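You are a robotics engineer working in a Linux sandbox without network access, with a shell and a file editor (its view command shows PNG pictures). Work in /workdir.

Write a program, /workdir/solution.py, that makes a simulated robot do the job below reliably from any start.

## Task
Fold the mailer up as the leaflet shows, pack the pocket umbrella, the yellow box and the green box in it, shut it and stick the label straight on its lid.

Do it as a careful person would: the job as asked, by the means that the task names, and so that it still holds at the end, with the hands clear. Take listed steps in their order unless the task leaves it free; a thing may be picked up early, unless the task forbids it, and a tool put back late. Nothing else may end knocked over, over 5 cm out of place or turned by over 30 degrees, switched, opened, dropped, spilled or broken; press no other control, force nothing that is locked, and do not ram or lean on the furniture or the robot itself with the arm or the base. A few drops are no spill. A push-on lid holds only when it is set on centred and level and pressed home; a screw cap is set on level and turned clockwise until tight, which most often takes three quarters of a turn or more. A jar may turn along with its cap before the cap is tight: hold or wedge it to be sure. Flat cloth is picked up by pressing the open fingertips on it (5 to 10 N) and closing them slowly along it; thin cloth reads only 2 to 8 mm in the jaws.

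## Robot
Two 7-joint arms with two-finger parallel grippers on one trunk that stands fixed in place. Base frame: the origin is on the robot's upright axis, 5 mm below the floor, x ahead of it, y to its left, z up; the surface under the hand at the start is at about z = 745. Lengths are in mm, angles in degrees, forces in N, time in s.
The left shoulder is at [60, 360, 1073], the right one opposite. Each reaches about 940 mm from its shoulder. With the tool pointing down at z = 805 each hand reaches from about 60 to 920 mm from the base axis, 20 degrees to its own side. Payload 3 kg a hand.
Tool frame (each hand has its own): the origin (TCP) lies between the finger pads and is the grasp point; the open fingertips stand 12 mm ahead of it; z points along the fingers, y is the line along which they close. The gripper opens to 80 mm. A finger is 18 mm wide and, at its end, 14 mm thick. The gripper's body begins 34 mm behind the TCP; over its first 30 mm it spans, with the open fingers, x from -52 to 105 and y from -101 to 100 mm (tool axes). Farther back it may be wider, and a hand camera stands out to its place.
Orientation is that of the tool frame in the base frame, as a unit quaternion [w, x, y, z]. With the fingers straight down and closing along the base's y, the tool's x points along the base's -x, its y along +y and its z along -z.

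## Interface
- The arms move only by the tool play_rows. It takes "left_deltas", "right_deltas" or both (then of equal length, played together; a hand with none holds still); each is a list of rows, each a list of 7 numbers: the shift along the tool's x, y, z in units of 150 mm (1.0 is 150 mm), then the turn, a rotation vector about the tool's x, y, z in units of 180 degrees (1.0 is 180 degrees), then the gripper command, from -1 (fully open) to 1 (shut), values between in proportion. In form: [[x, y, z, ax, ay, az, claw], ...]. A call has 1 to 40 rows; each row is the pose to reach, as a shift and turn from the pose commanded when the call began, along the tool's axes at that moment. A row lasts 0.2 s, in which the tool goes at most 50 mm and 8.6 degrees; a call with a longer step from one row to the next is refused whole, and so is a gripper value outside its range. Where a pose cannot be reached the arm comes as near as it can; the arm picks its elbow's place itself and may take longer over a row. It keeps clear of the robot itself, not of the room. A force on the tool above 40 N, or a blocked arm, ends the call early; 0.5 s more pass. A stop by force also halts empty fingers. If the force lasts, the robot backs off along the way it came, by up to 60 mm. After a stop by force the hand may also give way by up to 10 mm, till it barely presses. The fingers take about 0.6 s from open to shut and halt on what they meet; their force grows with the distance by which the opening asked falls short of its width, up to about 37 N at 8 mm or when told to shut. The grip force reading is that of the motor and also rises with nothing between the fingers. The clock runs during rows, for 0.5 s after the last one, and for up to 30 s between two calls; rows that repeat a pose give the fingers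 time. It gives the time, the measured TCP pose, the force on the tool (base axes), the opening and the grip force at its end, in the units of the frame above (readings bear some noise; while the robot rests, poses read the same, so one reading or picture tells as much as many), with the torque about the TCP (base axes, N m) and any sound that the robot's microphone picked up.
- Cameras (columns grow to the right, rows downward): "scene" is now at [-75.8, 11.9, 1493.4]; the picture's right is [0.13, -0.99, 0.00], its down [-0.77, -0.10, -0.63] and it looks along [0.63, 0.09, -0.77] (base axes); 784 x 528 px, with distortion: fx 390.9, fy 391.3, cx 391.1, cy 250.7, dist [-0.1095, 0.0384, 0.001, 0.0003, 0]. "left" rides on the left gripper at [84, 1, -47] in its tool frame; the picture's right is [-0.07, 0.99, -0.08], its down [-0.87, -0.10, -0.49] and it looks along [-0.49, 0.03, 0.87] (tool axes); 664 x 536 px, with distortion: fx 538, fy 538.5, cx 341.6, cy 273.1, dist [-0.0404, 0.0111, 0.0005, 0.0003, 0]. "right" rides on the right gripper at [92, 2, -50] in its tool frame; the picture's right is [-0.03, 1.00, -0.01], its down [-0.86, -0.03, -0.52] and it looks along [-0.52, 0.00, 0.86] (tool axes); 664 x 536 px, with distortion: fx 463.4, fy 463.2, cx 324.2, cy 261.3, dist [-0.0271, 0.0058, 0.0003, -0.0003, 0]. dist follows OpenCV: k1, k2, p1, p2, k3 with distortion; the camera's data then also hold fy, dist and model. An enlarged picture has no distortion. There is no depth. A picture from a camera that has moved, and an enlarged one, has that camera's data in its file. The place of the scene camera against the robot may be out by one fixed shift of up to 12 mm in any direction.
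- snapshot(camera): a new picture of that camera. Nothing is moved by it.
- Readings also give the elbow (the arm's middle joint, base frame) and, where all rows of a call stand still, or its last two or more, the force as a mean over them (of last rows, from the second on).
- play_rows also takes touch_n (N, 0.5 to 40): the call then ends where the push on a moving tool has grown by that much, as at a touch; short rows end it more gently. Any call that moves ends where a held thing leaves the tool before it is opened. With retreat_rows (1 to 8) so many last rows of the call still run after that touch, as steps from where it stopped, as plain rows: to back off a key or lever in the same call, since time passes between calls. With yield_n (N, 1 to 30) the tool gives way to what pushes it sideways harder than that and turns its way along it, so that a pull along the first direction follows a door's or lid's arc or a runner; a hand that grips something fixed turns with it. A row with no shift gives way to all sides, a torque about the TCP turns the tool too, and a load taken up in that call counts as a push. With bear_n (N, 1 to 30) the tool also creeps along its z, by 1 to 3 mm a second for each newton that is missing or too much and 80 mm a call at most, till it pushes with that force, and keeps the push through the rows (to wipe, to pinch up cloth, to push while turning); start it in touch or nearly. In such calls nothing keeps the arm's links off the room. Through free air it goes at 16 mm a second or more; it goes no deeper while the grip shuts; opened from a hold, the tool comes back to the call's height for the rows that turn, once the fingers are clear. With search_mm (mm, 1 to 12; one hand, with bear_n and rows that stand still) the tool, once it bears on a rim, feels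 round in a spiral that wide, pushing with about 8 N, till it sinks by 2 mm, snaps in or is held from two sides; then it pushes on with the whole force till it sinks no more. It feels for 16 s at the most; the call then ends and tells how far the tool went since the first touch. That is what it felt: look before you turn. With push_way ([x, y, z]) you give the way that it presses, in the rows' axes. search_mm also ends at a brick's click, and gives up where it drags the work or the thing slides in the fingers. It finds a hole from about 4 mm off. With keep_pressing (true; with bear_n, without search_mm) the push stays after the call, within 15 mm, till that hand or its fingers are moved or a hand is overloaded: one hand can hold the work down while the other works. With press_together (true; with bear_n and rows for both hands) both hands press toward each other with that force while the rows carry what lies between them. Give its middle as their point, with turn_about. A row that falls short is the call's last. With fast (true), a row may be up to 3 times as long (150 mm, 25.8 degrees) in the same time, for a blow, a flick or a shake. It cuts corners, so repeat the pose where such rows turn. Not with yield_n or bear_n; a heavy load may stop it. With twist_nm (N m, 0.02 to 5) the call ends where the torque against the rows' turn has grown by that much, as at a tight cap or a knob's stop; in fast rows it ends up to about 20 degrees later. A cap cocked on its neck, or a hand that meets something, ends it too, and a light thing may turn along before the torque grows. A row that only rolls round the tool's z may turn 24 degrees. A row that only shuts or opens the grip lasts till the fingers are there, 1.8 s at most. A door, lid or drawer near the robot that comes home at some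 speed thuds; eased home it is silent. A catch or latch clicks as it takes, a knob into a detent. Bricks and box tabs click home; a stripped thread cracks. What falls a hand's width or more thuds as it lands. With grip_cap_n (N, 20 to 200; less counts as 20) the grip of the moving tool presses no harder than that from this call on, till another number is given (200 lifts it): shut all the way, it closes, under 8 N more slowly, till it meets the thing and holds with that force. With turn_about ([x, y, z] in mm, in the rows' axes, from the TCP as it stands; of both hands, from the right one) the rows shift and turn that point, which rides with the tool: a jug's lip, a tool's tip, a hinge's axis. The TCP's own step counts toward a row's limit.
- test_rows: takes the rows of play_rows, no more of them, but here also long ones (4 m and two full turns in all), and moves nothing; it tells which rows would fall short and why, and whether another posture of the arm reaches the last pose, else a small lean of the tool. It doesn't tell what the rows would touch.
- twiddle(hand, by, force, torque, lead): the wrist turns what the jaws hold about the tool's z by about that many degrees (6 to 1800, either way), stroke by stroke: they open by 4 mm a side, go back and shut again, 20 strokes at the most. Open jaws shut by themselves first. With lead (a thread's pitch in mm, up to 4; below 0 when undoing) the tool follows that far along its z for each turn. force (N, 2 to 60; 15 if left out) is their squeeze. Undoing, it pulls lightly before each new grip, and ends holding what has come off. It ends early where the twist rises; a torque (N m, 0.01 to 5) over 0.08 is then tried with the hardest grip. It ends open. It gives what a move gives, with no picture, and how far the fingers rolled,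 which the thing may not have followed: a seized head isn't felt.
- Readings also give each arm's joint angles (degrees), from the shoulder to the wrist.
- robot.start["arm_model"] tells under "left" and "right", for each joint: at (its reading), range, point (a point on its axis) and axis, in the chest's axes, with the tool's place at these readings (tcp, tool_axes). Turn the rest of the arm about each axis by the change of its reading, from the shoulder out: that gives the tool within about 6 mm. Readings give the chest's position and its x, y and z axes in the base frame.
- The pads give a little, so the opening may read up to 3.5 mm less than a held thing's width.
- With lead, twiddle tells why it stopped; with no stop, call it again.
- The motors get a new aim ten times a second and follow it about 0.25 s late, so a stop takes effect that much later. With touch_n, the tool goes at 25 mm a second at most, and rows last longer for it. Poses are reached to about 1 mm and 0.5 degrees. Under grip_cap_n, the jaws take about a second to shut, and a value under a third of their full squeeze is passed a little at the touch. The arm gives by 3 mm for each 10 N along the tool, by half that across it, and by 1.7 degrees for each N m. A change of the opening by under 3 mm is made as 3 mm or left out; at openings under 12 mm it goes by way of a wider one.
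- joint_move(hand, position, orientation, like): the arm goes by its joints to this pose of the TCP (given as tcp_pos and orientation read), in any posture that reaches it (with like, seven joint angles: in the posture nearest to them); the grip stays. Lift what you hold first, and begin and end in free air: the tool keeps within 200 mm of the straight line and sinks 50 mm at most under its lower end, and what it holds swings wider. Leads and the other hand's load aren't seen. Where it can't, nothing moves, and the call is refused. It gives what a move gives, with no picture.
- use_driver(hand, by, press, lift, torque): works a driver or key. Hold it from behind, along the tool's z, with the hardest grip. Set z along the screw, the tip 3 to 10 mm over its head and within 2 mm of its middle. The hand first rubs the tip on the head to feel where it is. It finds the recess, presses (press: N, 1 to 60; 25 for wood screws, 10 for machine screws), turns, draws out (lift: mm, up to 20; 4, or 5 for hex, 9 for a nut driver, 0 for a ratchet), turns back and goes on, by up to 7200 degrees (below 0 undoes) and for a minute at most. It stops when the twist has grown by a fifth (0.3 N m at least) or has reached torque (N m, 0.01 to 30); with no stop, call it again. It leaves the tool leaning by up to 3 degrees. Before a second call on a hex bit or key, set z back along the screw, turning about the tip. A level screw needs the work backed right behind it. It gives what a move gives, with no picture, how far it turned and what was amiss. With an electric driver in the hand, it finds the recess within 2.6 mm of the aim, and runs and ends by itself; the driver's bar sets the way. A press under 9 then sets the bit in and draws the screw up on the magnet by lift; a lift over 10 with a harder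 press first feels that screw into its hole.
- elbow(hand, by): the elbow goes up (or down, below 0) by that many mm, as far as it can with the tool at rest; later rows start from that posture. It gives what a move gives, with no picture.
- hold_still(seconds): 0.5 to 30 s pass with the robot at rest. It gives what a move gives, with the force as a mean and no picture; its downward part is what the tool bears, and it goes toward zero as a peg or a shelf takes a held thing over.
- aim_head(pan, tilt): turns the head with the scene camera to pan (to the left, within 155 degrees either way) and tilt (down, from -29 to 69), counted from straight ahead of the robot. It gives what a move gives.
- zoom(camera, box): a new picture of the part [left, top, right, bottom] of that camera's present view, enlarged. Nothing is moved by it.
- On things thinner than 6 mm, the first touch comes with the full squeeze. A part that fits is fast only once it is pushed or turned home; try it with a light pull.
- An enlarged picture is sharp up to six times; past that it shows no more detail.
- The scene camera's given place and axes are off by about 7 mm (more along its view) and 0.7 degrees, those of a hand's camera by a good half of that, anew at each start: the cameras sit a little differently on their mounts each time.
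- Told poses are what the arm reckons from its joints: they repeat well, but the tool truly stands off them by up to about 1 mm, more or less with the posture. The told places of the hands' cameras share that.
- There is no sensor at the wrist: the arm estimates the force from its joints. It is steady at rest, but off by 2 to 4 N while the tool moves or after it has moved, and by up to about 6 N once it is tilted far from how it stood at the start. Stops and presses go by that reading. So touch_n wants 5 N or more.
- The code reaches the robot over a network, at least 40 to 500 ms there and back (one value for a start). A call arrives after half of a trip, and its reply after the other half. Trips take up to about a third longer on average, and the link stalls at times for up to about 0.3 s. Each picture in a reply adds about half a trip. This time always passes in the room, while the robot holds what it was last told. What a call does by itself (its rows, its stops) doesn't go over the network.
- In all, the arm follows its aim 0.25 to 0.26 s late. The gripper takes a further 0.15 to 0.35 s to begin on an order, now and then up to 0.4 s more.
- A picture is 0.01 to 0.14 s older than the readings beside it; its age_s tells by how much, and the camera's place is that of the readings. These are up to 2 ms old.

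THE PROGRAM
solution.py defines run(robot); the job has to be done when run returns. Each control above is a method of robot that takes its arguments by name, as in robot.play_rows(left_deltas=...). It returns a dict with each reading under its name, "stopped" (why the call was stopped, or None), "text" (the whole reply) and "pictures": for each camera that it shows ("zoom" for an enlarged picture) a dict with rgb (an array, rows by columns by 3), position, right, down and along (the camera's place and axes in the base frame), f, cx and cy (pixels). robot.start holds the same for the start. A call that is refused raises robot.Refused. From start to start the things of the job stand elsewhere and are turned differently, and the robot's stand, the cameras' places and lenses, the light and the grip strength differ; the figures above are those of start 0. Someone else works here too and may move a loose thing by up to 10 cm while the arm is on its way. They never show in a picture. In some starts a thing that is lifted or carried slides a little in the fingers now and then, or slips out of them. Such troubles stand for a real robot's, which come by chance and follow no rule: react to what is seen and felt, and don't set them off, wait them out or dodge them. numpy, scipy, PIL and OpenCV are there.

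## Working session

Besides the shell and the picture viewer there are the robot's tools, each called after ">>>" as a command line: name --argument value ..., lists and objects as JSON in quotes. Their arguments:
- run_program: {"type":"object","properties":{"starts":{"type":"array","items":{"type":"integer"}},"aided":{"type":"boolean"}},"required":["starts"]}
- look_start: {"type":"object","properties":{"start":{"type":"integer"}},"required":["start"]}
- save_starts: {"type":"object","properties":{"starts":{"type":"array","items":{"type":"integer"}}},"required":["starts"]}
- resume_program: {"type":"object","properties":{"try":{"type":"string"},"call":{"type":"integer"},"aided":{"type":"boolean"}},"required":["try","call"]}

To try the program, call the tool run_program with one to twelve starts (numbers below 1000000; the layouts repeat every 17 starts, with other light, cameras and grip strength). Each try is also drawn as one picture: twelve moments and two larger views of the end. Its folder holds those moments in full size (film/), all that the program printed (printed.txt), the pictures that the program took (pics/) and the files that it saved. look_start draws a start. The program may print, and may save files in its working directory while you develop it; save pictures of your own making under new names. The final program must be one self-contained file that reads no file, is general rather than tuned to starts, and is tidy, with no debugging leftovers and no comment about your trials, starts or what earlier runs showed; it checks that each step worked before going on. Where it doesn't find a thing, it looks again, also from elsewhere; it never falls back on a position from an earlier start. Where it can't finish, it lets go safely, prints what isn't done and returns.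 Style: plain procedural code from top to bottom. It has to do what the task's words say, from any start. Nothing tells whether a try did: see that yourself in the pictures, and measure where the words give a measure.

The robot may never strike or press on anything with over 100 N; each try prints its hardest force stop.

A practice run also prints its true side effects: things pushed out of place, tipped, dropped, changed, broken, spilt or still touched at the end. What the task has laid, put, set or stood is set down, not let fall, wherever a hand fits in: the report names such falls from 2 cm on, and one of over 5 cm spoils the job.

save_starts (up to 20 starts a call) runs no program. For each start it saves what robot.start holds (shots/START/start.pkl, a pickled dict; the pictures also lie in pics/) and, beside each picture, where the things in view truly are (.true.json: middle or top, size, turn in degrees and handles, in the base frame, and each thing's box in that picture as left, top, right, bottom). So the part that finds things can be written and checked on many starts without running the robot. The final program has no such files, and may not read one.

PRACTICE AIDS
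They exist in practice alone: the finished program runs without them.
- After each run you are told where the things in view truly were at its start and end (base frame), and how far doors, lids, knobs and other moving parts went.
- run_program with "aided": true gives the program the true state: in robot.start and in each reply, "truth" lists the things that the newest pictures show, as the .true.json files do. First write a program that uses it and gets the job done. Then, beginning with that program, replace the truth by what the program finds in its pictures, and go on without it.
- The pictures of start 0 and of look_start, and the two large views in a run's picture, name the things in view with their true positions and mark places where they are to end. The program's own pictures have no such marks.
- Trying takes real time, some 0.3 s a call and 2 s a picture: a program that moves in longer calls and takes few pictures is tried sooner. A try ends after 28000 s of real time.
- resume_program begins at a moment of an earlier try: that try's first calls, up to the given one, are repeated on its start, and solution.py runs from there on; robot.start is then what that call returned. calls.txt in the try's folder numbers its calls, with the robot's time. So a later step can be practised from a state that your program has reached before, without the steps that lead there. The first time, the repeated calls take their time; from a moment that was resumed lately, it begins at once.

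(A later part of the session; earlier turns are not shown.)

```bash
cd /workdir; cat src/10_core.py src/30_survey.py src/90_job.py
```

```text
import cv2
import numpy as np
from numpy.linalg import inv, norm
from scipy.ndimage import gaussian_filter1d
from scipy.optimize import least_squares
from scipy.spatial.transform import Rotation

X, Y, Z = np.eye(3)
HANDS = ("left", "right")
SIDE = {"left": -1, "right": 1}
OTHER = {"left": "right", "right": "left"}
SHOULDER = {"left": np.array([60, 360, 1073]), "right": np.array([60, -360, 1073])}

state = {}


class Trouble(Exception):
    """A step did not work."""


# ---------------------------------------------------------------- poses

def sin(degrees):
    return np.sin(np.radians(degrees))


def cos(degrees):
    return np.cos(np.radians(degrees))


def wrap(degrees, period=360):
    return (degrees + period / 2) % period - period / 2


def unit(vector):
    return np.asarray(vector, float) / norm(vector)


def heading(vector):
    return np.degrees(np.arctan2(vector[1], vector[0]))


def rot(axis, degrees):
    return Rotation.from_rotvec(unit(axis) * np.radians(degrees)).as_matrix()


def axes(z, x):
    """The rotation with this z axis and the x axis nearest to x."""
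    z = unit(z)
    x = unit(x - z * np.dot(x, z))
    return np.column_stack([x, np.cross(z, x), z])


def pose(position, rotation=np.eye(3)):
    result = np.eye(4)
    result[:3, :3], result[:3, 3] = rotation, position
    return result


def about(point, axis, degrees):
    """The motion that turns about a line."""
    turn = rot(axis, degrees)
    return pose(point - turn @ point, turn)


def carry(frame, points):
    return np.asarray(points, float) @ frame[:3, :3].T + frame[:3, 3]


def up(frame, height):
    return pose([0, 0, height]) @ frame


def back(frame, distance):
    """A tool pose drawn back along its fingers."""
    return frame @ pose([0, 0, -distance])


def tip(rotation, place, y=0, x=0, z=12):
    """The tool pose that puts the tool's point (x, y, z) at a place."""
    return pose(place - rotation @ [x, y, z], rotation)


def between(first, second, part):
    turn = Rotation.from_matrix(first[:3, :3].T @ second[:3, :3]).as_rotvec()
    return pose(first[:3, 3] * (1 - part) + second[:3, 3] * part,
                first[:3, :3] @ Rotation.from_rotvec(turn * part).as_matrix())


def gap(first, second):
    """Distance and angle between two poses."""
    turn = Rotation.from_matrix(first[:3, :3].T @ second[:3, :3])
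    return np.array([norm(first[:3, 3] - second[:3, 3]), np.degrees(turn.magnitude())])


# ---------------------------------------------------------------- moving the arms

def reading(hand, name):
    return np.array(state["readings"][f"{hand}_{name}"], float)


def measured(hand):
    w, x, y, z = reading(hand, "orientation")
    return pose(reading(hand, "tcp_pos"), Rotation.from_quat([x, y, z, w]).as_matrix())


def aim(hand):
    """The pose that the hand was last told."""
    return state["aim"][hand]


def begin(robot):
    state.update(robot=robot, clicks=0, readings=robot.hold_still(seconds=0.5), table=pose(745 * Z), things={},
                 mount={camera: np.eye(4) for camera in ("scene", *HANDS)})
    state["aim"] = {hand: measured(hand) for hand in HANDS}
    state["opening"] = {hand: float(reading(hand, "grip_width")) for hand in HANDS}


def spread_rows(paths, step, turn):
    """Cuts the hands' waypoints into rows of (pose, opening) that keep in step."""
    rows = {hand: [(aim(hand), state["opening"][hand])] for hand in paths}
    for index in range(max(map(len, paths.values()))):
        legs = {}
        for hand, path in paths.items():
            goal = path[min(index, len(path) - 1)]
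            legs[hand] = rows[hand][-1] + (goal if isinstance(goal, tuple) else (goal, rows[hand][-1][1]))
        count = int(max(max(gap(leg[0], leg[2]) / [step, turn]) for leg in legs.values()) * 0.999) + 1
        for hand, (start, was, goal, opening) in legs.items():
            rows[hand] += [(between(start, goal, part), was + (opening - was) * part)
                           for part in np.arange(1, count + 1) / count]
    return {hand: found[1:] + found[-1:] for hand, found in rows.items()}


def go(paths, step=30, turn=6, **options):
    """Moves hands through waypoints: poses or (pose, opening). Returns why it stopped, or None."""
    paths = {hand: path if isinstance(path, list) else [path] for hand, path in paths.items()}
    rows = spread_rows(paths, step, turn)
    for first in range(0, len(next(iter(rows.values()))), 40):
        deltas = {}
        for hand in rows:
            part = [(inv(aim(hand)) @ goal, opening) for goal, opening in rows[hand][first:first + 40]]
            deltas[hand + "_deltas"] = [
                np.r_[move[:3, 3] / 150, Rotation.from_matrix(move[:3, :3]).as_rotvec() / np.pi,
                      np.clip(1 - opening / 40, -1, 1)].tolist() for move, opening in part]
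        state["readings"] = state["robot"].play_rows(**deltas, **options)
        state["clicks"] += state["readings"]["text"].count("click")
        for hand in rows:
            state["aim"][hand], state["opening"][hand] = rows[hand][first:first + 40][-1]
        stopped = state["readings"]["stopped"]
        if stopped:
            state["aim"] = {hand: measured(hand) for hand in HANDS}
            return stopped
        if "out of reach" in state["readings"]["text"]:
            short = [hand for hand in rows if any(gap(aim(hand), measured(hand)) > [6, 4])]
            state["aim"].update({hand: measured(hand) for hand in short})
            if short:
                return "out of reach"
    return None


def jaws(hand, opening, **options):
    go({hand: (aim(hand), opening)}, **options)
    return float(reading(hand, "grip_width"))


def twist(hand, tool):
    """How far a hand is turned about its fingers from the middle of its range."""
    return wrap(heading(tool[:3, 0]) - heading(tool[:3, 3] - SHOULDER[hand]) - 180 - 45 * SIDE[hand])


def swing(hand, goal):
    """Takes the arm by its joints to an upright pose, with its elbow up and its wrist straight."""
    like = [SIDE[hand] * heading(goal[:3, 3] - SHOULDER[hand]), 0, 0, 140, 0, 40, -45 - SIDE[hand] * twist(hand, goal)]
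    x, y, z, w = Rotation.from_matrix(goal[:3, :3]).as_quat().tolist()
    state["readings"] = state["robot"].joint_move(
        hand=hand, position=goal[:3, 3].tolist(), orientation=[w, x, y, z], like=[float(angle) for angle in like])
    state["aim"][hand] = measured(hand)


def bear(hand, force):
    """Presses straight down with this force."""
    for attempt in range(4):
        error = reading(hand, "wrist_force") - [0, 0, force]
        if attempt and max(abs(error)) < 3:
            break
        go({hand: pose(np.clip(error * [0.25, 0.25, 0.3], -6, 6)) @ aim(hand)}, step=2)


def settle(hand):
    """A free hand stands where it was told to."""
    state["aim"][hand] = measured(hand)


def move(hand, path, step=30, turn=6, **options):
    stopped = go({hand: path}, step, turn, **options)
    if stopped:
        raise Trouble(f"the {hand} arm stopped: {stopped}")


def both(paths, step=20, turn=6):
    stopped = go(paths, step, turn)
    if stopped:
        raise Trouble(f"the arms stopped: {stopped}")


def glide(hand, path, step=40):
    """Moves through free air."""
    move(hand, path, step, 8)
    goal = aim(hand)
    if any(gap(goal, measured(hand)) > [2, 1]):
        state["readings"] = state["robot"].hold_still(seconds=0.5)
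        settle(hand)
        move(hand, goal)


def leaning(camera, along_x=0, along_y=0):
    """Fingers down, the hand camera toward a heading, the wrist leant toward x and y."""
    lean = np.hypot(along_x, along_y)
    upright = axes(-Z, [cos(camera), sin(camera), 0])
    return rot([-along_y, along_x, 0], lean) @ upright if lean else upright


def wrist(tool):
    return back(tool, 207)[:3, 3]


def above(hand, tool, height):
    """A pose higher up; close to the shoulder it leans outward, to stay in reach."""
    outward = (wrist(tool) - SHOULDER[hand]) * [1, 1, 0]
    lean = np.clip((380 - norm(outward)) / 3.5, 0, min(30, height / 3))
    return pose(tool[:3, 3] + height * Z, rot(np.cross(Z, outward), lean) @ tool[:3, :3])


# ---------------------------------------------------------------- looking round

def withdraw(*hands):
    """Takes hands up and out of the scene camera's view, into an easy posture."""
    go({hand: above(hand, aim(hand), max(0, state["table"][2, 3] + 200 - aim(hand)[2, 3])) for hand in hands}, 45)
    for hand in hands:
        rest = pose([390, -440 * SIDE[hand], 1090], leaning(180 + 90 * SIDE[hand]))
        if any(gap(aim(hand), rest) > 5):
            swing(hand, rest)


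def feel(hand, goal, force=6):
    """Goes down slowly till the fingers touch, and tells how far above the goal that was."""
    if not go({hand: up(goal, -10)}, 2, touch_n=force):
        raise Trouble(f"the {hand} hand felt nothing under it")
    return measured(hand)[2, 3] - goal[2, 3] + 0.3 * reading(hand, "wrist_force")[2]


def find_blank():
    """Finds the flat blank anywhere on the table."""
    state["scene"] = look("scene")
    rough = search_blank(state["scene"], state["table"][2, 3])
    return fit_mailer([look_at(carry(rough, BLANK_MIDDLE), 270)], rough, [20, 20, 0 if "tint" in state else 20, 0, 0, 5])[::2]


def calibrate():
    """Finds the blank and the table, and calibrates the cameras on the blank from several sides."""
    for head in (None, (0, 55), (20, 45), (-20, 45)):
        if head:
            state["robot"].aim_head(pan=head[0], tilt=head[1])
        blank, share = find_blank()
        if share > 0.45:
            break
    else:
        raise Trouble("the flat mailer was not found")
    middle = carry(blank, BLANK_MIDDLE)
    views, heights = [look_at(middle, 270)], []
    for hand, side in SIDE.items():
        for camera in 180 + side * np.array([120, 30, -60]):
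            glide(hand, (pose(middle + [100 * cos(camera) - 40, 100 * sin(camera) - 60 * side, 280], leaning(camera)), 80))
            views.append(look(hand))
        blank = fit_cameras(views, blank, 15)
        spot = tip(leaning(180 + 45 * side), carry(blank, BLANK_MIDDLE) + [40, -40 * side, CARD])
        glide(hand, (up(spot, 22), 0))
        heights.append(blank[2, 3] + feel(hand, spot))
        withdraw(hand)
    blank[2, 3] = np.mean(heights)
    state["box"] = fit_cameras(views, blank, 0)
    views = {camera: look(camera) for camera in state["mount"]}
    state["table"] = find_table(views["scene"], carry(state["box"], BLANK_MIDDLE))
    state["tint"] = {camera: table_tint(view) for camera, view in views.items()}


def nearest_hand(place):
    return "left" if place[1, 3] > state["box"][1, 3] else "right"


def find(name):
    """Finds a thing on the table with the scene camera or, failing that, with the hands' cameras."""
    found = fit_thing([look("scene")], name)
    if found:
        found = fit_thing([look_at(found[0][:3, 3] + 15 * Z, 130)], name, found[0][:3, 3])
    for aside in (None, 400, 200):
        for hand in HANDS:
            if not found:
                withdraw(hand)
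                if aside:
                    glide(hand, state["table"] @ pose([300, -aside * SIDE[hand], 340], leaning(0)))
                found = fit_thing([look(hand)], name) or fit_thing([look("scene")], name)
                withdraw(hand)
    if not found:
        raise Trouble(f"the {name} was not found")
    state["things"][name] = found
    return found


def locate_mailer(folds, loose=()):
    """Measures where the folded mailer stands, and gives the angles of its folds."""
    withdraw(*HANDS)
    views = [look_at(carry(state["box"], [0, 30, 80]), 210)]
    frame, folds, share = fit_mailer(views, state["box"], [15, 15, 0, 0, 0, 5], folds, loose, (25, 14, 8, 4, 3))
    keep('locate', views)
    if share < 0.4:
        raise Trouble("the mailer does not look as it should")
    state["box"] = frame
    check_box("locate", share, {name: folds[name] for name in loose})
    return folds


# ---------------------------------------------------------------- the job

def survey():
    withdraw(*HANDS)
    calibrate()
    check_box("cal")
    for name in SIZES:
        find(name)
    feeder = state["things"]["label feeder"]
    state["label"] = label_on_feeder([look_at(feeder[0][:3, 3] + 60 * Z, 130)], feeder)[0]
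    plan_work()
```

```bash
cd /workdir; dev/mk e28; cat src/35_room.py src/40_start.py
```

```text
# ---------------------------------------------------------------- room to work in
# Zones are rectangles (left, right, near, far) of the mailer's frame that the card or the hands sweep low down.

BLANK_ZONE = [(-229, 229, -62, 62), (-205, 205, -120, 120), (-142, 142, 120, 235), (-89, 89, 235, 292)]
CAGE_ZONE = BLANK_ZONE + [(-275, 275, -92, 92), (-193, 193, -180, 180)]
FOLD_ZONE = [(-274, 274, -180, 170), (-298, 298, -122, 40), (-395, 395, -45, 15)]
LID_ZONE = [(-255, 255, -80, 120), (-170, 170, -165, 240)]
LOW_ZONE = [(-240, 240, -165, 200), (-370, 370, -38, 8)]

HAND_POINTS = np.array([(x, y, z) for x in (-22, 22) for y in range(-101, 102, 20) for z in (-36, -70)]
                       + [(x, y, z) for x, z in ((-52, -42), (-52, -80), (75, -34), (105, -34), (105, -64)) for y in (-20, 20)]
                       + [(x, side * y, z) for x in (-10, 10) for side in (-1, 1) for y, z in ((20, 12), (53, 12), (70, -25))])


def clearance(frames, zone, points):
    """How far the points stay outside a zone, for each of the zone's frames."""
    frames = np.reshape(frames, (-1, 4, 4))
    local = (points - frames[:, None, :3, 3]) @ frames[:, :3, :3]
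    u, v = local[..., :1], local[..., 1:2]
    left, right, near, far = np.transpose(zone)
    return np.max([left - u, u - right, near - v, v - far], 0).min((1, 2))


def footprint(name):
    """A thing's frame and its zone in it."""
    place, size = state["things"][name]
    if name == "label feeder":
        return state["label"], [(-61, 61, -22, 98), (-31, 31, -46, 0)]
    return place, [(-size[0] / 2 - 2, size[0] / 2 + 2, -size[1] / 2 - 3, size[1] / 2 + 3)]


def rim_of(name):
    frame, zone = footprint(name)
    return carry(frame, np.vstack([np.r_[along_outline(rectangle(*part), 15)[0], np.c_[rectangle(*part), np.zeros(4)]]
                                   for part in zone]))


def hand_clearance(poses, names):
    """How far a hand at these poses stays from these things."""
    points = np.vstack([carry(tool, HAND_POINTS) for tool in poses])
    gaps = [50]
    for name in names:
        low = points[points[:, 2] < state["table"][2, 3] + SIZES[name][2] + 8]
        if len(low):
            gaps.append(clearance(*footprint(name), low)[0])
    return min(gaps)


def strain(hand, wrists):
    """How far wrist positions lie outside the range in which the arm works well."""
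    distance = norm(wrists - SHOULDER[hand], axis=-1)
    return np.maximum(400 - distance, 0) + 3 * np.maximum(distance - 750, 0)


def work_place(zone, wrists):
    """The mailer's pose that keeps a zone off the feeder and suits both arms best."""
    table = state["table"]
    frames = np.array([flat_pose(*carry(table, [depth, aside, 0]), turn) for depth in range(90, 271, 10)
                       for aside in range(-200, 301, 10) for turn in range(-110, -69, 5)])
    cost = (0.3 * abs(frames[:, 0, 3] - 520) + (frames[:, 1, 3] / 16) ** 2 + 100 * abs(frames[:, 0, 0])
            + 20 * np.maximum(10 - clearance(frames, zone, rim_of("label feeder")), 0))
    for hand in HANDS:
        points = (np.array(wrists) * [SIDE[hand], 1, 1]) @ frames[:, :3, :3].transpose(0, 2, 1) + frames[:, None, :3, 3]
        cost += strain(hand, points).max(1)
    return frames[cost.argmin()]


def blank_route():
    """Poses that turn the blank's lid away from the robot and leave its front edge just over the table's."""
    table, start = state["table"], inv(state["table"]) @ state["box"]
    corners = np.vstack([panel[3] for panel in PANELS.values()])
    first, turn = heading(start[:3, 0]), wrap(-90 - heading(start[:3, 0]))
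    asides = carry(start, BLANK_MIDDLE)[1], carry(inv(table), [table[0, 3] + 100, 70, 0])[1]
    deepest = [(corners @ start[0, :2]).max() + start[0, 3], *[np.clip(745 - table[0, 3], 320, 440)] * 2, 390]
    route = [state["box"]]
    for part in np.linspace(0, 1, int(abs(turn) / 5) + 4):
        turned = rot(Z, first + part * turn)
        depth = np.interp(part, [0, 0.2, 0.8, 1], deepest) if abs(turn) > 40 else np.interp(part, [0, 1], deepest[::3])
        place = [depth - (corners @ turned[0, :2]).max(), np.interp(part, [0, 1], asides) - turned[1] @ BLANK_MIDDLE, 0]
        frames = np.array([table @ pose(place + shift * Y, turned) for shift in range(0, 400, 3)])
        route.append(frames[np.argmax(clearance(frames, CAGE_ZONE, rim_of("label feeder")) > 15)])
    return [between(route[0], route[1], part) for part in (0, 0.25, 0.5, 0.75)] + route[1:]


def plan_work():
    state["route"] = blank_route()
    state["places"] = {"folding": work_place(FOLD_ZONE, [(75, -62, 250), (390, -15, 200), (140, -100, 250)]),
                       "packing": work_place(LID_ZONE, [(250, -50, 270), (300, 150, 230), (270, 210, 180), (0, -100, 270)])}


def room_for(name, place, turning):
    """How clear an item at this place is of the work, and how much room it leaves the hand that takes it."""
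    rim = carry(place @ inv(state["things"][name][0]), rim_of(name))
    gaps = [clearance(list(state["places"].values()), LOW_ZONE, rim).min(),
            clearance(*footprint("label feeder"), place[None, :3, 3])[0] - 115]
    if turning:
        gaps.append(clearance(state["route"], BLANK_ZONE, rim).min())
    return min(gaps + [clearance(*footprint(other), rim)[0] - 20 for other in state["things"] if other != name])


def parking_place(hand, name, turning):
    """The nearest place on the hand's side where the item is out of the way."""
    place, size = state["things"][name]
    border = int(size[0] / 2) + 30
    spots = [carry(state["table"], [depth, -SIDE[hand] * aside, 0]) for aside in range(600 - border, 100, -20)
             for depth in range(border, (560 if aside > 330 + border else 440) - border, 20)]
    return min((pose(spot, place[:3, :3]) for spot in spots),
               key=lambda spot: 0.2 * gap(spot, place)[0] + strain(hand, spot[:3, 3] + 230 * Z)
               + 10 * max(25 - room_for(name, spot, turning), 0))


# ---------------------------------------------------------------- taking things up

def grasps(hand, name, packing):
    """The ways to take an item, as (cost, waypoints): along or across it, upright or leaning."""
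    place, size = state["things"][name]
    middle = place[:3, 3] + (4 if name == "pocket umbrella" else size[2] - 15) * Z
    found = []
    for quarter in range(4):
        upright = leaning(heading(place[:3, 0]) + 90 * quarter)
        if quarter % 2 and name != "pocket umbrella":
            # One finger first slides the box a little, so that the other is sure to pass its far end.
            tilted, along = upright @ rot(X, 17), upright[:, 1]
            end = middle + along * size[0] / 2
            found.append((30, 80, [tip(tilted, end + 8 * along, 40), tip(tilted, end - 3 * along, 40),
                                   tip(upright, end - 3 * along, 40), tip(upright, middle - 3 * along)]))
        elif quarter % 2 == 0 and (name == "pocket umbrella" or not packing):
            for lean, tilt in [(0, 0)] if packing else [(0, 0), (20, 0), (35, 0), (-15, 0), (0, 20), (0, -20)]:
                grasp = tip(upright @ rot(Y, lean) @ rot(X, tilt), middle + 0.4 * abs(tilt) * Z)
                found.append((abs(lean) + 3 * abs(tilt), size[1] + 26, [grasp]))
    others = [other for other in state["things"] if other != name]
    return min(found, key=lambda way: way[0] + 0.1 * abs(twist(hand, way[2][0])) + 10 * max(abs(twist(hand, way[2][0])) - 140, 0)
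               + 2 * max(strain(hand, wrist(way[2][0])) - 70, 0) + 20 * max(8 - hand_clearance(way[2], others), 0))[1:]


def turn_to(hand, goal):
    """Waypoints to a pose that turn the hand the way its wrist allows."""
    start = aim(hand)
    halfway = between(start, goal, 0.5)
    if abs(twist(hand, goal) - twist(hand, start)) > 120:
        halfway = pose(halfway[:3, 3], leaning(0))
        halfway = pose(halfway[:3, 3], leaning((twist(hand, start) + twist(hand, goal)) / 2 - twist(hand, halfway)))
    return [halfway, goal]


def take(hand, name, packing):
    """Looks at an item from close by, grips it, and tells how wide the grip is."""
    for attempt in range(4):
        expected = state["things"][name][0][:3, 3]
        opening, way = grasps(hand, name, packing)
        swing(hand, above(hand, pose(expected, leaning(heading(way[-1][:3, 0]))), 165))
        jaws(hand, 80)
        views = [look(hand), look_at(expected, 130)]
        state["things"][name] = fit_thing(views, name, expected) or fit_thing(views[:1], name, expected) or find(name)
        opening, way = grasps(hand, name, packing)
        if norm(state["things"][name][0][:3, 3] - expected) < 25:
            break
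    check_item(name, views)
    glide(hand, turn_to(hand, above(hand, way[0], 100)) + [(above(hand, way[0], 40), opening), up(way[0], 22)])
    move(hand, way[0], 6, touch_n=12)
    move(hand, way, 6, 3)
    width = jaws(hand, 0, grip_cap_n=20)
    if abs(width - state["things"][name][1][0 if len(way) > 1 else 1]) > 10:
        raise Trouble(f"the {name} is not in the fingers")
    return width


def lift_over(hand, name, goal):
    """Waypoints that carry an item to above a pose, as low as the feeder allows."""
    line = np.linspace(aim(hand)[:3, 3], goal[:3, 3], 20)
    height = 42 if clearance(*footprint("label feeder"), line)[0] > state["things"][name][1][0] / 2 + 30 else 95
    return [above(hand, tool, height) for tool in [aim(hand)] + turn_to(hand, goal)]


def park(name, turning):
    hand = nearest_hand(state["things"][name][0])
    width = take(hand, name, False)
    place, size = state["things"][name]
    spot = parking_place(hand, name, turning)
    goal = spot @ inv(place) @ aim(hand)
    move(hand, lift_over(hand, name, goal) + [up(goal, 12)], 25)
    go({hand: up(goal, 0.5)}, 4, touch_n=8)
    jaws(hand, min(width + 20, 80))
    glide(hand, [up(aim(hand), 30), above(hand, aim(hand), 130)])
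    state["things"][name] = spot, size


def clear_room():
    for attempt in range(6):
        blocking = [name for name in ITEMS if room_for(name, state["things"][name][0], True) < 5]
        if not blocking:
            return
        park(blocking[-1], True)


# ---------------------------------------------------------------- turning the blank

def in_corner(corner, quarter, clear=0):
    """The shut fingers standing in the corner between an ear and a side wall, in the mailer's frame."""
    half = np.array([9, 13.8] if quarter % 2 == 0 else [13.8, 9])
    return tip(leaning(90 * quarter), np.r_[corner * ([160.5, 64.5] + half + clear), 1.8])


def plan_stroke(route):
    """The right hand's corner, with the left hand opposite, that takes the blank farthest along its route."""
    strokes = []
    for corner in np.array([(1, 1), (1, -1), (-1, 1), (-1, -1)]):
        slants = np.array([abs(wrap(heading(frame[:2, :2] @ (corner * [170, 75])) + 90)) for frame in route])
        reaches = np.array([max(norm(carry(frame, [*corner * [170, 75] * SIDE[hand], 220]) - SHOULDER[hand]) for hand in HANDS)
                            for frame in route])
        count = np.argmax(np.r_[(slants > 72) | (reaches > 790), True])
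        strokes.append((count - slants[:count].max(initial=0) / 100, count, corner))
    _, count, corner = max(strokes, key=lambda stroke: stroke[0])
    return route[:count], corner


def push_blank(route):
    """Slides the blank between two fingers in opposite corners."""
    route, corner = plan_stroke(route)
    corners, quarters = {hand: corner * SIDE[hand] for hand in HANDS}, {}
    for hand in HANDS:
        def cost(quarter):
            poses = [route[0] @ in_corner(corners[hand], quarter, 7)] + [frame @ in_corner(corners[hand], quarter) for frame in route]
            turned = max(abs(twist(hand, tool)) for tool in poses)
            return turned + 30 * max(turned - 150, 0) + 20 * max(10 - hand_clearance(poses, ["label feeder"]), 0)
        quarters[hand] = min(range(4), key=cost)

    def stand(hand, frame, clear=0, height=0):
        return up(frame @ in_corner(corners[hand], quarters[hand], clear), height)

    for hand in HANDS:
        swing(hand, above(hand, stand(hand, route[0], 7), 130))
    both({hand: (above(hand, stand(hand, route[0], 7), 30), 0) for hand in HANDS})
    if not (go({hand: [stand(hand, route[0], 7, 8), stand(hand, route[0], 6), stand(hand, route[0])] for hand in HANDS}, 4)
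            or go({hand: [stand(hand, frame) for frame in route] for hand in HANDS}, 15)):
        go({hand: [stand(hand, route[-1], 2), stand(hand, route[-1], 3, 8)] for hand in HANDS})
    both({hand: up(aim(hand), 20) for hand in HANDS}, 7)


def turn_blank():
    for attempt in range(7):
        withdraw(*HANDS)
        state["box"], share = find_blank()
        check_box("blank", share)
        if share < 0.45:
            raise Trouble("the flat mailer was lost from sight")
        route = blank_route()
        aside, _, _, turn = flat_numbers(inv(route[-1]) @ state["box"])
        overhang = -carry(inv(state["table"]) @ state["box"], [75, -120, 0])[0]
        if 12 < overhang < 32 and abs(aside) < 25 and abs(turn) < 5:
            return
        push_blank(route)
    raise Trouble("the blank could not be turned")
```

```bash
cd /workdir; cat src/50_fold.py src/60_pack.py
```

```text
# ---------------------------------------------------------------- folding the tray

def at(hand, u, v, w, camera=270, out=0, rear=0):
    """A tool pose on the hand's own side of the mailer, given as for the right side."""
    side = SIDE[hand]
    return state["box"] @ pose([side * u, v, w], leaning(270 + side * (camera - 270), side * out, rear))


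def ready(hand, camera):
    """Brings a hand beside the mailer, its arm in a known posture."""
    swing(hand, at(hand, 250, -30, 160, camera))


def stroke(hand, keys):
    """Waypoints from rows of u, v, w, camera, out, rear, opening."""
    return [(at(hand, *key[:6]), key[6]) for key in keys]


def rolled(angle):
    """The bottom panel turned up about the back crease."""
    return about([0, HALF_DEPTH, 1.5], -X, angle)


def on_front_wall(hand, front, roll=0):
    """The pinch on the front wall, in the mailer's frame."""
    side = SIDE[hand]
    return (rolled(roll) @ about([0, -HALF_DEPTH, 1.5], -X, front)
            @ pose([side * 75, -HALF_DEPTH - 44, 1.5], axes(Y, side * X)))


def under_edge(roll, steep, depth, opening):
    """The right hand's lower finger as a ramp, reaching by a depth under the blank's front edge."""
    edge = carry(rolled(roll), [75, -119, 0])
    return state["box"] @ tip(rot(-X, steep) @ axes(Y, X), edge, opening / 2, 0, 12 - depth), opening


def raise_walls():
    """Lifts the blank by its front edge and rolls it over the back crease, then turns the front wall up."""
    box = state["box"]
    under = [under_edge(*key) for key in [(0, 64, 9, 80), (2, 58, 10, 80), (5, 51, 11, 80), (10, 50, 18, 80), (15, 50, 18, 50)]
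             + [(roll, 50, 18, 40) for roll in range(20, 46, 5)]]
    before = pose(-11 * box[:3, 1]) @ under[0][0]
    holding = [box @ tip(leaning(270, 0, 22), [-45, 102, w], 0, -8) for w in (120, 20, -2)]
    glide("left", [(holding[0], 80), holding[1]])
    move("left", holding[2], 4)
    bear("left", 14)
    glide("right", [(at("right", 75, -90, 150, 360), 80), up(before, 60), up(before, 25)])
    move("right", [before] + under[:4], 5, 3)
    see('ramp', box)
    move("right", under[4:], 10)
    move("right", (box @ on_front_wall("right", 0, 50), 10), 6)
    pinch("right", "front wall")
    move("right", [box @ on_front_wall("right", 0, angle) for angle in range(55, 76, 5)], 15)
    glide("left", [back(aim("left"), 50), at("left", 230, 120, 130, 270, 15, 20), at("left", 300, 60, 150, 240, 25)])
    near = box @ pose(-np.clip(box[0, 3] - 430, 0, 130) * Y)
    move("right", [between(box, near, (angle - 75) / 50) @ on_front_wall("right", 0, angle) for angle in range(80, 126, 5)], 15)
    move("right", [between(box, near, max(0, angle - 55) / 70) @ on_front_wall("right", max(0, 55 - angle), angle)
                   for angle in range(120, -1, -5)], 20)
    move("right", [box @ on_front_wall("right", angle) for angle in range(60, 91, 5)])


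def pinch(hand, panel):
    if not 1 < jaws(hand, 0, grip_cap_n=200) < 6:
        raise Trouble(f"the {panel} is not in the {hand} hand")


def slide_to(hand, place):
    """Draws the mailer over the table by the wall that the hand holds."""
    grasp = inv(state["box"]) @ aim(hand)
    move(hand, [between(state["box"], place, part) @ grasp for part in (0.25, 0.5, 0.75, 1)], 15, 3)
    state["box"] = place


BACK_EAR = [(150, 66, 26, 180, 42, 5, 80), (153, 56, 28, 180, 42, 5, 64), (154, 30, 41, 183, 39, 1, 59),
            (141, 14, 48, 187, 37, -4, 55), (119, 9, 52, 190, 34, -8, 50), (107, 23, 53, 218, 22, -7, 36),
            (89, 44, 52, 245, 9, -6, 22), (75, 58, 49, 265, 0, -5, 14)]
FRONT_EAR = [(140, -128), (146, -94), (137, -71), (112, -57), (89, -57), (75, -64), (64, -75)]


def fold_ears(hand):
    sweep = stroke(hand, BACK_EAR)
    ready(hand, 220)
    glide(hand, [(at(hand, 215, 66, 110, 180, 42, 5), 80), at(hand, 180, 66, 50, 180, 42, 5)])
    move(hand, sweep[:1], 12)
    move(hand, sweep[1:5], 10)
    move(hand, sweep[5:], 10)
    glide(hand, stroke(hand, [(70, 30, 75, 265, 0, -5, 14), (100, 0, 120, 280, 0, 0, 14), (140, -128, 100, 350, 0, 0, 60)]))
    move(hand, [at(hand, u, v, 44, 350) for u, v in FRONT_EAR], 12)
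    glide(hand, [at(hand, 66, -62, 100, 350), at(hand, 150, -62, 130, 330)])


def tilt_up(holder, angle):
    """The holder's motion that tips the mailer up about the bottom edge on its own side."""
    side = SIDE[holder]
    return state["box"] @ about([side * HALF_WIDTH, 0, 0], side * Y, angle) @ inv(state["box"])


def outer_finger(hand, u, w, lean, opening):
    """The waypoint that puts the front edge of the outer finger's pad at (u, w)."""
    half = opening / 2
    return at(hand, u - half * cos(lean) + 12 * sin(lean), -15, w + half * sin(lean) + 12 * cos(lean), 270, lean), opening


def inner_finger(hand, u, w, lean, opening, thickness=0):
    """The waypoint that puts a front edge of the inner finger at (u, w)."""
    span = opening + thickness
    return outer_finger(hand, u + span * cos(lean), w - span * sin(lean), lean, opening)


def on_door(angle, radius):
    return HALF_WIDTH + radius * cos(angle) + 1.5 * sin(angle), 1.5 + radius * sin(angle) - 1.5 * cos(angle)


def crease_door(hand):
    holder = OTHER[hand]
    level = aim(holder)
    ready(hand, 270)
    glide(hand, [outer_finger(hand, 255, 90, 45, 80), outer_finger(hand, 250, 20, 45, 80)])
    move(holder, tilt_up(holder, 8) @ level, 10, 2)
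    move(hand, outer_finger(hand, 208, 20, 45, 80), 10)
    move(holder, level, 10, 2)
    move(hand, [outer_finger(hand, *on_door(angle, 104), 45, 80) for angle in range(15, 81, 8)], 12)
    glide(hand, [outer_finger(hand, *on_door(angle, radius), 45, 80) for angle, radius in ((60, 104), (40, 104), (15, 150))])


def take_front_wall(hand, lean):
    grasp = at(hand, 75, -HALF_DEPTH - 1.5, 45.5 + lean / 6, 360, lean, -2)
    ready(hand, 360)
    glide(hand, [(back(grasp, 80), 24), back(grasp, 40)])
    move(hand, grasp, 12)
    pinch(hand, "front wall")


def leave_front_wall(hand):
    go({hand: measured(hand)})
    jaws(hand, 24)
    glide(hand, [back(aim(hand), 70), at(hand, 230, -50, 140, 330, 20)])


def hold_ears(hand):
    """Drags the back ear forward with the palm till it lies on both ears, which keeps the two walls up."""
    press = [back(at(hand, u, v - 58.5, w, 382, -0.37 * lean, 0.93 * lean), -34) for u, v, w, lean in
             ((126, 43, 77, 0), (126, 43, 65, 1.5), (126, 35, 63, 1.5), (126, 27, 61, 1.5), (126, 17, 58, 1.5),
              (126, 9, 55, 1.7), (126, -1, 54, 1.8), (126, -1, 49.5, 2.5), (122, -1, 49.5, 2.5))]
    ready(hand, 360)
    glide(hand, [(up(press[0], 70), 0), press[0]], 15)
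    move(hand, press, 4)
    see('straddle', state["box"])


def on_top(angle, radius):
    return HALF_WIDTH - radius * sin(angle) + 1.5 * cos(angle), 1.5 + WALL + radius * cos(angle) + 1.5 * sin(angle)


def roll_side(hand):
    """Raises the outer wall and rolls the inner wall over the ears, between the open fingers."""
    box = state["box"]
    ready(hand, 270)
    glide(hand, [inner_finger(hand, 226, 130, 30, 46, 12), inner_finger(hand, 226, 50, 30, 46, 12)])
    move(hand, [inner_finger(hand, *on_door(angle, np.interp(angle, [40, 80], [112, 82])), np.clip(angle, 30, 45), 46, 12)
                for angle in (24, *range(30, 91, 10))], 10)
    move(hand, [inner_finger(hand, *on_top(angle, 25), 45, 46, 12) for angle in (15, 30, 45)]
         + [inner_finger(hand, *on_top(angle, 18), 45, 46) for angle in (60, 72)], 4)
    see('roll', box)
    move(hand, [inner_finger(hand, 71, 68, 40, 46), inner_finger(hand, 60, 52, 25, 52), inner_finger(hand, 60, 34, 10, 48),
                inner_finger(hand, 68, 22, -3, 40)], 5, 3)
    see('roll', box)
    move(hand, [inner_finger(hand, 80, 23, 1, 27), inner_finger(hand, 85, 23, 2, 27)], 3, 2)
    see('roll', box)


def lock_side(hand):
    """Squeezes the rolled wall, and presses it down with the palm, till its tabs click."""
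    clicks = state["clicks"]
    for attempt in range(2):
        jaws(hand, 0, grip_cap_n=20)
        see('shut', state["box"])
        for lean in (5, -3, 6, -4, 7, -4):
            if reading(hand, "grip_width") < 11:
                break
            go({hand: at(hand, 99.5, -15, 33, 270, lean)}, 2, 2)
            see('rock', state["box"])
        go({hand: [at(hand, 99.5, -15, 30), at(hand, 99.5, -15, 19)]}, 2, 2)
        see('lock', state["box"])
        go({hand: at(hand, 99.5, -15, 28)}, 3)
        jaws(hand, 14)
        go({hand: at(hand, 99.5, -15, 17)}, 2)
        see('lock', state["box"])
        go({hand: at(hand, 99.5, -15, 30)}, 5)
        if state["clicks"] > clicks:
            break
    else:
        raise Trouble("the tabs did not click")
    jaws(hand, 30)
    glide(hand, [at(hand, 99, -15, 100), at(hand, 200, -30, 150, 290, 20)])


def fold_left_side():
    slide_to("right", state["places"]["folding"])
    see('slid', state["box"])
    fold_ears("left")
    crease_door("left")
    see('ears', state["box"])
    take_front_wall("left", 12)
    leave_front_wall("right")
    fold_ears("right")
    move("left", state["box"] @ on_front_wall("left", 88.5))
    see('ears', state["box"])
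    hold_ears("right")
    leave_front_wall("left")
    roll_side("left")
    lock_side("left")


def fold_right_side():
    glide("right", [up(aim("right"), 70), at("right", 200, -40, 140, 290, 20)])
    take_front_wall("left", 32)
    see('door')
    crease_door("right")
    see('door')
    roll_side("right")
    lock_side("right")
    slide_to("left", state["places"]["packing"])
    leave_front_wall("left")


# ---------------------------------------------------------------- packing

def in_tray(hand, v, w, lean):
    """The fingertips on the mailer's middle line, closing along it, the wrist leant to the front."""
    return state["box"] @ tip(leaning(270 + 90 * SIDE[hand], 0, -lean), np.array([6 * SIDE[hand], v, w]))


def bring(hand, name, camera):
    """Carries the held item to the tray's front corner, clear of the lid."""
    u, v, w = (inv(state["box"]) @ aim(hand))[:3, 3]
    beside = at(hand, 270, min(v, 0), w, camera)
    move(hand, lift_over(hand, name, beside) + [at(hand, 220, -55, 100, camera)], 25)


def pack_umbrella(hand):
    """Lays the umbrella in the tray, which bends the lid back, and pushes it to the back wall."""
    take_front_wall(OTHER[hand], 40)
    width = take(hand, "pocket umbrella", True)
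    bring(hand, "pocket umbrella", 360)
    move(hand, in_tray(hand, -50, 85, 8))
    move(hand, [in_tray(hand, 10, 76, 8), in_tray(hand, 10, 22, 5)], 10)
    see("umb")
    jaws(hand, width + 7)
    move(hand, [in_tray(hand, 10, 50, 8), (in_tray(hand, -10, 70, 8), 40)], 10)
    jaws(hand, 0)
    move(hand, [in_tray(hand, *key) for key in ((-29, 45, 0), (-29, 25, 0), (-23, 21, 0), (44 - width, 21, 4))], 4)
    glide(hand, [in_tray(hand, -25, 50, 8), in_tray(hand, -50, 100, 8), at(hand, 230, -60, 115, 360)], 20)
    leave_front_wall(OTHER[hand])
    see("umb"); items()


def pack_box(hand, name, side):
    """Lays a small box in a front corner of the tray."""
    length = take(hand, name, True)
    slant = leaning(270, -15 * side)
    over = [state["box"] @ tip(slant, np.array([side * u, -28, w]), side * length / 2) for u, w in
            ((68 - length, 85), (76 - length, 40), (78 - length, 15))]
    bring(hand, name, 300)
    move(hand, over[0])
    move(hand, over[1:], 10)
    jaws(hand, length + 6)
    glide(hand, over[1::-1] + [at(hand, 230, -60, 115, 300)], 20)
    see("box"); items()


def pack():
    sides = [-1, 1]
    for name in ITEMS:
        locate_mailer({**TRAY, "lid": -15}, ["lid"])
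        hand = nearest_hand(state["things"][name][0])
        if name == "pocket umbrella":
            pack_umbrella(hand)
        else:
            side = -SIDE[hand] if -SIDE[hand] in sides else SIDE[hand]
            pack_box(hand, name, side)
            sides.remove(side)
        del state["things"][name]
    glide("left", (at("left", 0, -50, 190, 270), 80))
    keep('packed', [look("left")]); items()
    glide("left", at("left", 230, -60, 190, 270))
```

```bash
cd /workdir; cat src/70_shut.py src/80_label.py; cat dev/lg
```

```text
# ---------------------------------------------------------------- shutting the lid

def lid_frame(angle):
    """On the lid's crease: x along it, y out of the lid's outer face, z along the lid."""
    return state["box"] @ pose([0, HALF_DEPTH, WALL + 1.5], rot(X, angle))


def wing_frame(hand, angle, lid):
    return lid_frame(lid) @ pose([SIDE[hand] * WING_HINGE, 0, 0], rot(Z, -SIDE[hand] * angle))


def flap_frame(angle, lid):
    return lid_frame(lid) @ pose([0, 0, LID], rot(X, angle))


def on_wing(hand, angle, lid):
    side = SIDE[hand]
    return wing_frame(hand, angle, lid) @ pose([side * 44, 0, 66], leaning(270 + side * 90, side * 52))


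def on_flap(angle, lid):
    return flap_frame(angle, lid) @ pose([70, 0, 39], leaning(180, 60))


def crease_flap(lid):
    take_front_wall("left", 40)
    grasp = on_flap(0, lid)
    ready("right", 220)
    glide("right", [(at("right", 260, 40, 260, 180, 45), 40), back(grasp, 90), back(grasp, 40)])
    move("right", grasp, 12)
    jaws("right", 0, grip_cap_n=200)
    move("right", [on_flap(*key) for key in np.linspace((0, lid), (115, lid), 24)])
    move("right", [on_flap(angle, lid) for angle in range(110, 59, -5)])
    jaws("right", 30)
    glide("right", [back(aim("right"), 60), at("right", 260, 20, 230, 220, 20)])
    leave_front_wall("left")


def crease_wings(lid):
    for hand in HANDS:
        ready(hand, 360)
    both({hand: [(back(on_wing(hand, 0, lid), 90), 40), back(on_wing(hand, 0, lid), 45)] for hand in HANDS}, 30)
    both({hand: on_wing(hand, 0, lid) for hand in HANDS}, 12)
    both({hand: (aim(hand), 0) for hand in HANDS})
    keys = [(0, 0, lid), (35, 35, lid), (117, 35, lid), (47, 47, lid), (47, 117, lid), (60, 60, lid + 5)]
    for first, second in zip(keys, keys[1:]):
        both({hand: [on_wing(hand, key[index], key[2]) for key in np.linspace(first, second, 13)[1:]]
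              for index, hand in enumerate(HANDS)}, 20, 8)
        if max(second) > 100: see('wing', state["box"])
    both({hand: (aim(hand), 26) for hand in HANDS})
    both({hand: [up(back(aim(hand), 35), 20), at(hand, 230, 0, 190, 300, 20)] for hand in HANDS})


def round_wing(hand, wing, lid, clear=0, along=80):
    """One fingertip on the wing and the other behind the lid."""
    side = SIDE[hand]
    front = carry(inv(lid_frame(lid)) @ wing_frame(hand, wing, lid), [side * 33, 1.5, along])
    behind = np.interp(lid, [-25, 35], [18, 38])
    across = np.array([-side * sin(behind), cos(behind), 0])
    opening = (1.5 + clear - front[1]) / across[1]
    fingers = -np.array([side * cos(behind) * cos(25), sin(behind) * cos(25), sin(25)])
    return lid_frame(lid) @ tip(axes(fingers, Z), front + across * opening / 2, 0, 8), opening


def drawn(waypoint, distance):
    return back(waypoint[0], distance), waypoint[1]


def lower_by_wings(lid):
    for hand in HANDS:
        ready(hand, 270)
    first = {hand: round_wing(hand, 40, lid, 8) for hand in HANDS}
    both({hand: [at(hand, 240, 70, 200, 250, 35), drawn(first[hand], 60), first[hand]] for hand in HANDS})
    see('fork', state['box'])
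    keys = ([(wing, lid, 6) for wing in range(45, 96, 10)] + list(np.linspace((96, lid, 0, 79), (96, 50, 0, 73), 14))
            + [(92, 56, 0, 78), (80, 60, 0, 82)])
    both({hand: [round_wing(hand, *key) for key in keys] for hand in HANDS}, 8)
    see('lower', state["box"])


def round_hinge(lid, clear=0):
    """One fingertip on the lid and the other behind the back wall."""
    front = carry(inv(state["box"]) @ lid_frame(lid), [-35, 1.5, 62])
    rear = np.array([-35, HALF_DEPTH + 1.5 + clear, 45])
    fingers = cos(30) * unit(np.cross(rear - front, X)) + sin(30) * X
    return state["box"] @ tip(axes(fingers, -X), (front + rear) / 2, 0, 8), min(norm(rear - front), 80)


def before_flap(flap, lid, radius=36, clear=0):
    place = carry(flap_frame(flap, lid), [-25, 1.5 + clear, radius])
    return tip(state["box"][:3, :3] @ leaning(270, 0, -20), place, 0, -8), 50


def tuck_flap():
    box = state["box"] = state["box"] @ pose(-10 * Y)
    glide("left", [back(aim("left"), 50), drawn(round_hinge(56, 10), 40)])
    move("left", [round_hinge(56, 10), round_hinge(57)], 6)
    see('tuck', box)
    glide("right", [back(aim("right"), 50), at("right", 120, -70, 200, 290, 20), before_flap(55, 56, 36, 50)])
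    move("right", [before_flap(flap, 57) for flap in range(50, 116, 5)], 6)
    see('tuck', box)
    keys = ((113, 60, 36), (111, 64, 35), (108, 68, 32), (104, 72, 28), (100, 76, 22))
    both({"left": [round_hinge(key[1]) for key in keys], "right": [before_flap(*key) for key in keys]}, 4)
    see('tuck', box)
    glide("right", [before_flap(100, 76, 18, 20), at("right", 40, -85, 110, 290, 15, -12)])
    see('tuck', box)
    move("left", [round_hinge(lid) for lid in (80, 84, 88)], 4)
    see('tuck', box)
    glide("right", (at("right", 30, -50, 95, 310, 25, -10), 20))
    go({"right": at("right", 30, -50, 66, 310, 25, -10)}, 5, touch_n=20)
    see('press', box)
    glide("right", [up(aim("right"), 40), at("right", 230, -60, 150, 270)])
    glide("left", [back(aim("left"), 60), at("left", 230, 0, 150, 330)])


def shut():
    folds = locate_mailer({**TRAY, "lid": -25}, ["lid"])
    lid = folds["lid"] + folds["back wall"] - 90
    crease_flap(lid)
    crease_wings(lid)
    lower_by_wings(lid + 2)
    tuck_flap()
    locate_mailer(SHUT, ["lid"])


# ---------------------------------------------------------------- the label

LID_TOP = 60


def peel_label():
    """Pinches the label's free corner from the side and lifts it off the feeder."""
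    feeder = find("label feeder")
    views = [look_at(feeder[0][:3, 3] + 60 * Z, 130)]
    label, share = label_on_feeder(views, feeder)
    swing("right", above("right", label @ pose(-20 * Y, leaning(270)), 120))
    jaws("right", 80)
    views.append(look("right"))
    label, share = label_on_feeder(views, feeder)
    keep('label', views); check_label(label, share)
    grasp = label @ tip(leaning(270, 58), np.array([16, -38, 0]))
    glide("right", [(up(back(grasp, 45), 60), 30), back(grasp, 45) @ pose(-8 * Y)])
    move("right", grasp, 5)
    jaws("right", 0, grip_cap_n=200)
    move("right", up(grasp, 50), 4)
    move("right", up(grasp, 100), 10)


def with_label(u, w):
    return state["box"] @ tip(leaning(270, 52), np.array([u, -38, w]))


def dab(hand, tool):
    move(hand, up(tool, 9))
    feel(hand, tool, 8)


def lay_label():
    holding = state["box"] @ tip(leaning(180, -22), np.array([0, 15, LID_TOP]), 0, 8)
    move("right", [with_label(30, 170), with_label(30, 105)], 25)
    ready("left", 360)
    glide("left", (at("left", 60, 0, 150, 360, 10), 80))
    keep('held', [look("left"), look_at(carry(state["box"], [20, 0, 70]), 130)]); check_label()
    move("right", [with_label(30, 92), with_label(35, 83), with_label(38, 75)], 3)
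    glide("left", (up(holding, 30), 0))
    dab("left", holding)
    jaws("right", 10)
    move("right", with_label(65, 77), 4)
    glide("right", [with_label(100, 120), at("right", 230, -60, 170)])
    glide("left", [up(holding, 30), (at("left", 0, 0, 170, 360), 80)])


def press_label():
    views = [look("left")]
    label, share = fit_label(views, state["box"] @ pose([25, 0, LID_TOP]), [10, 10, 0, 5])
    keep('laid', views); check_label(label, share)
    jaws("left", 0)
    for u in (-20, 0, 20):
        for v in (0, -31, 31):
            dab("left", label @ tip(leaning(180), np.array([u, v, 0])))
            move("left", up(aim("left"), 12))
    glide("left", (at("left", 0, 0, 170, 360), 80))
    keep('done', [look("left")]); check_label()
    withdraw(*HANDS)
#!/bin/bash
n=$1; [ -z "$n" ] && n=$(ls /workdir/runs | sort | tail -1 | cut -d_ -f1)
for d in /workdir/runs/$n*; do echo $d; cut -c1-${W:-330} $d/log.txt | grep -E "${G:-.}" | tail -${T:-400}; done
```

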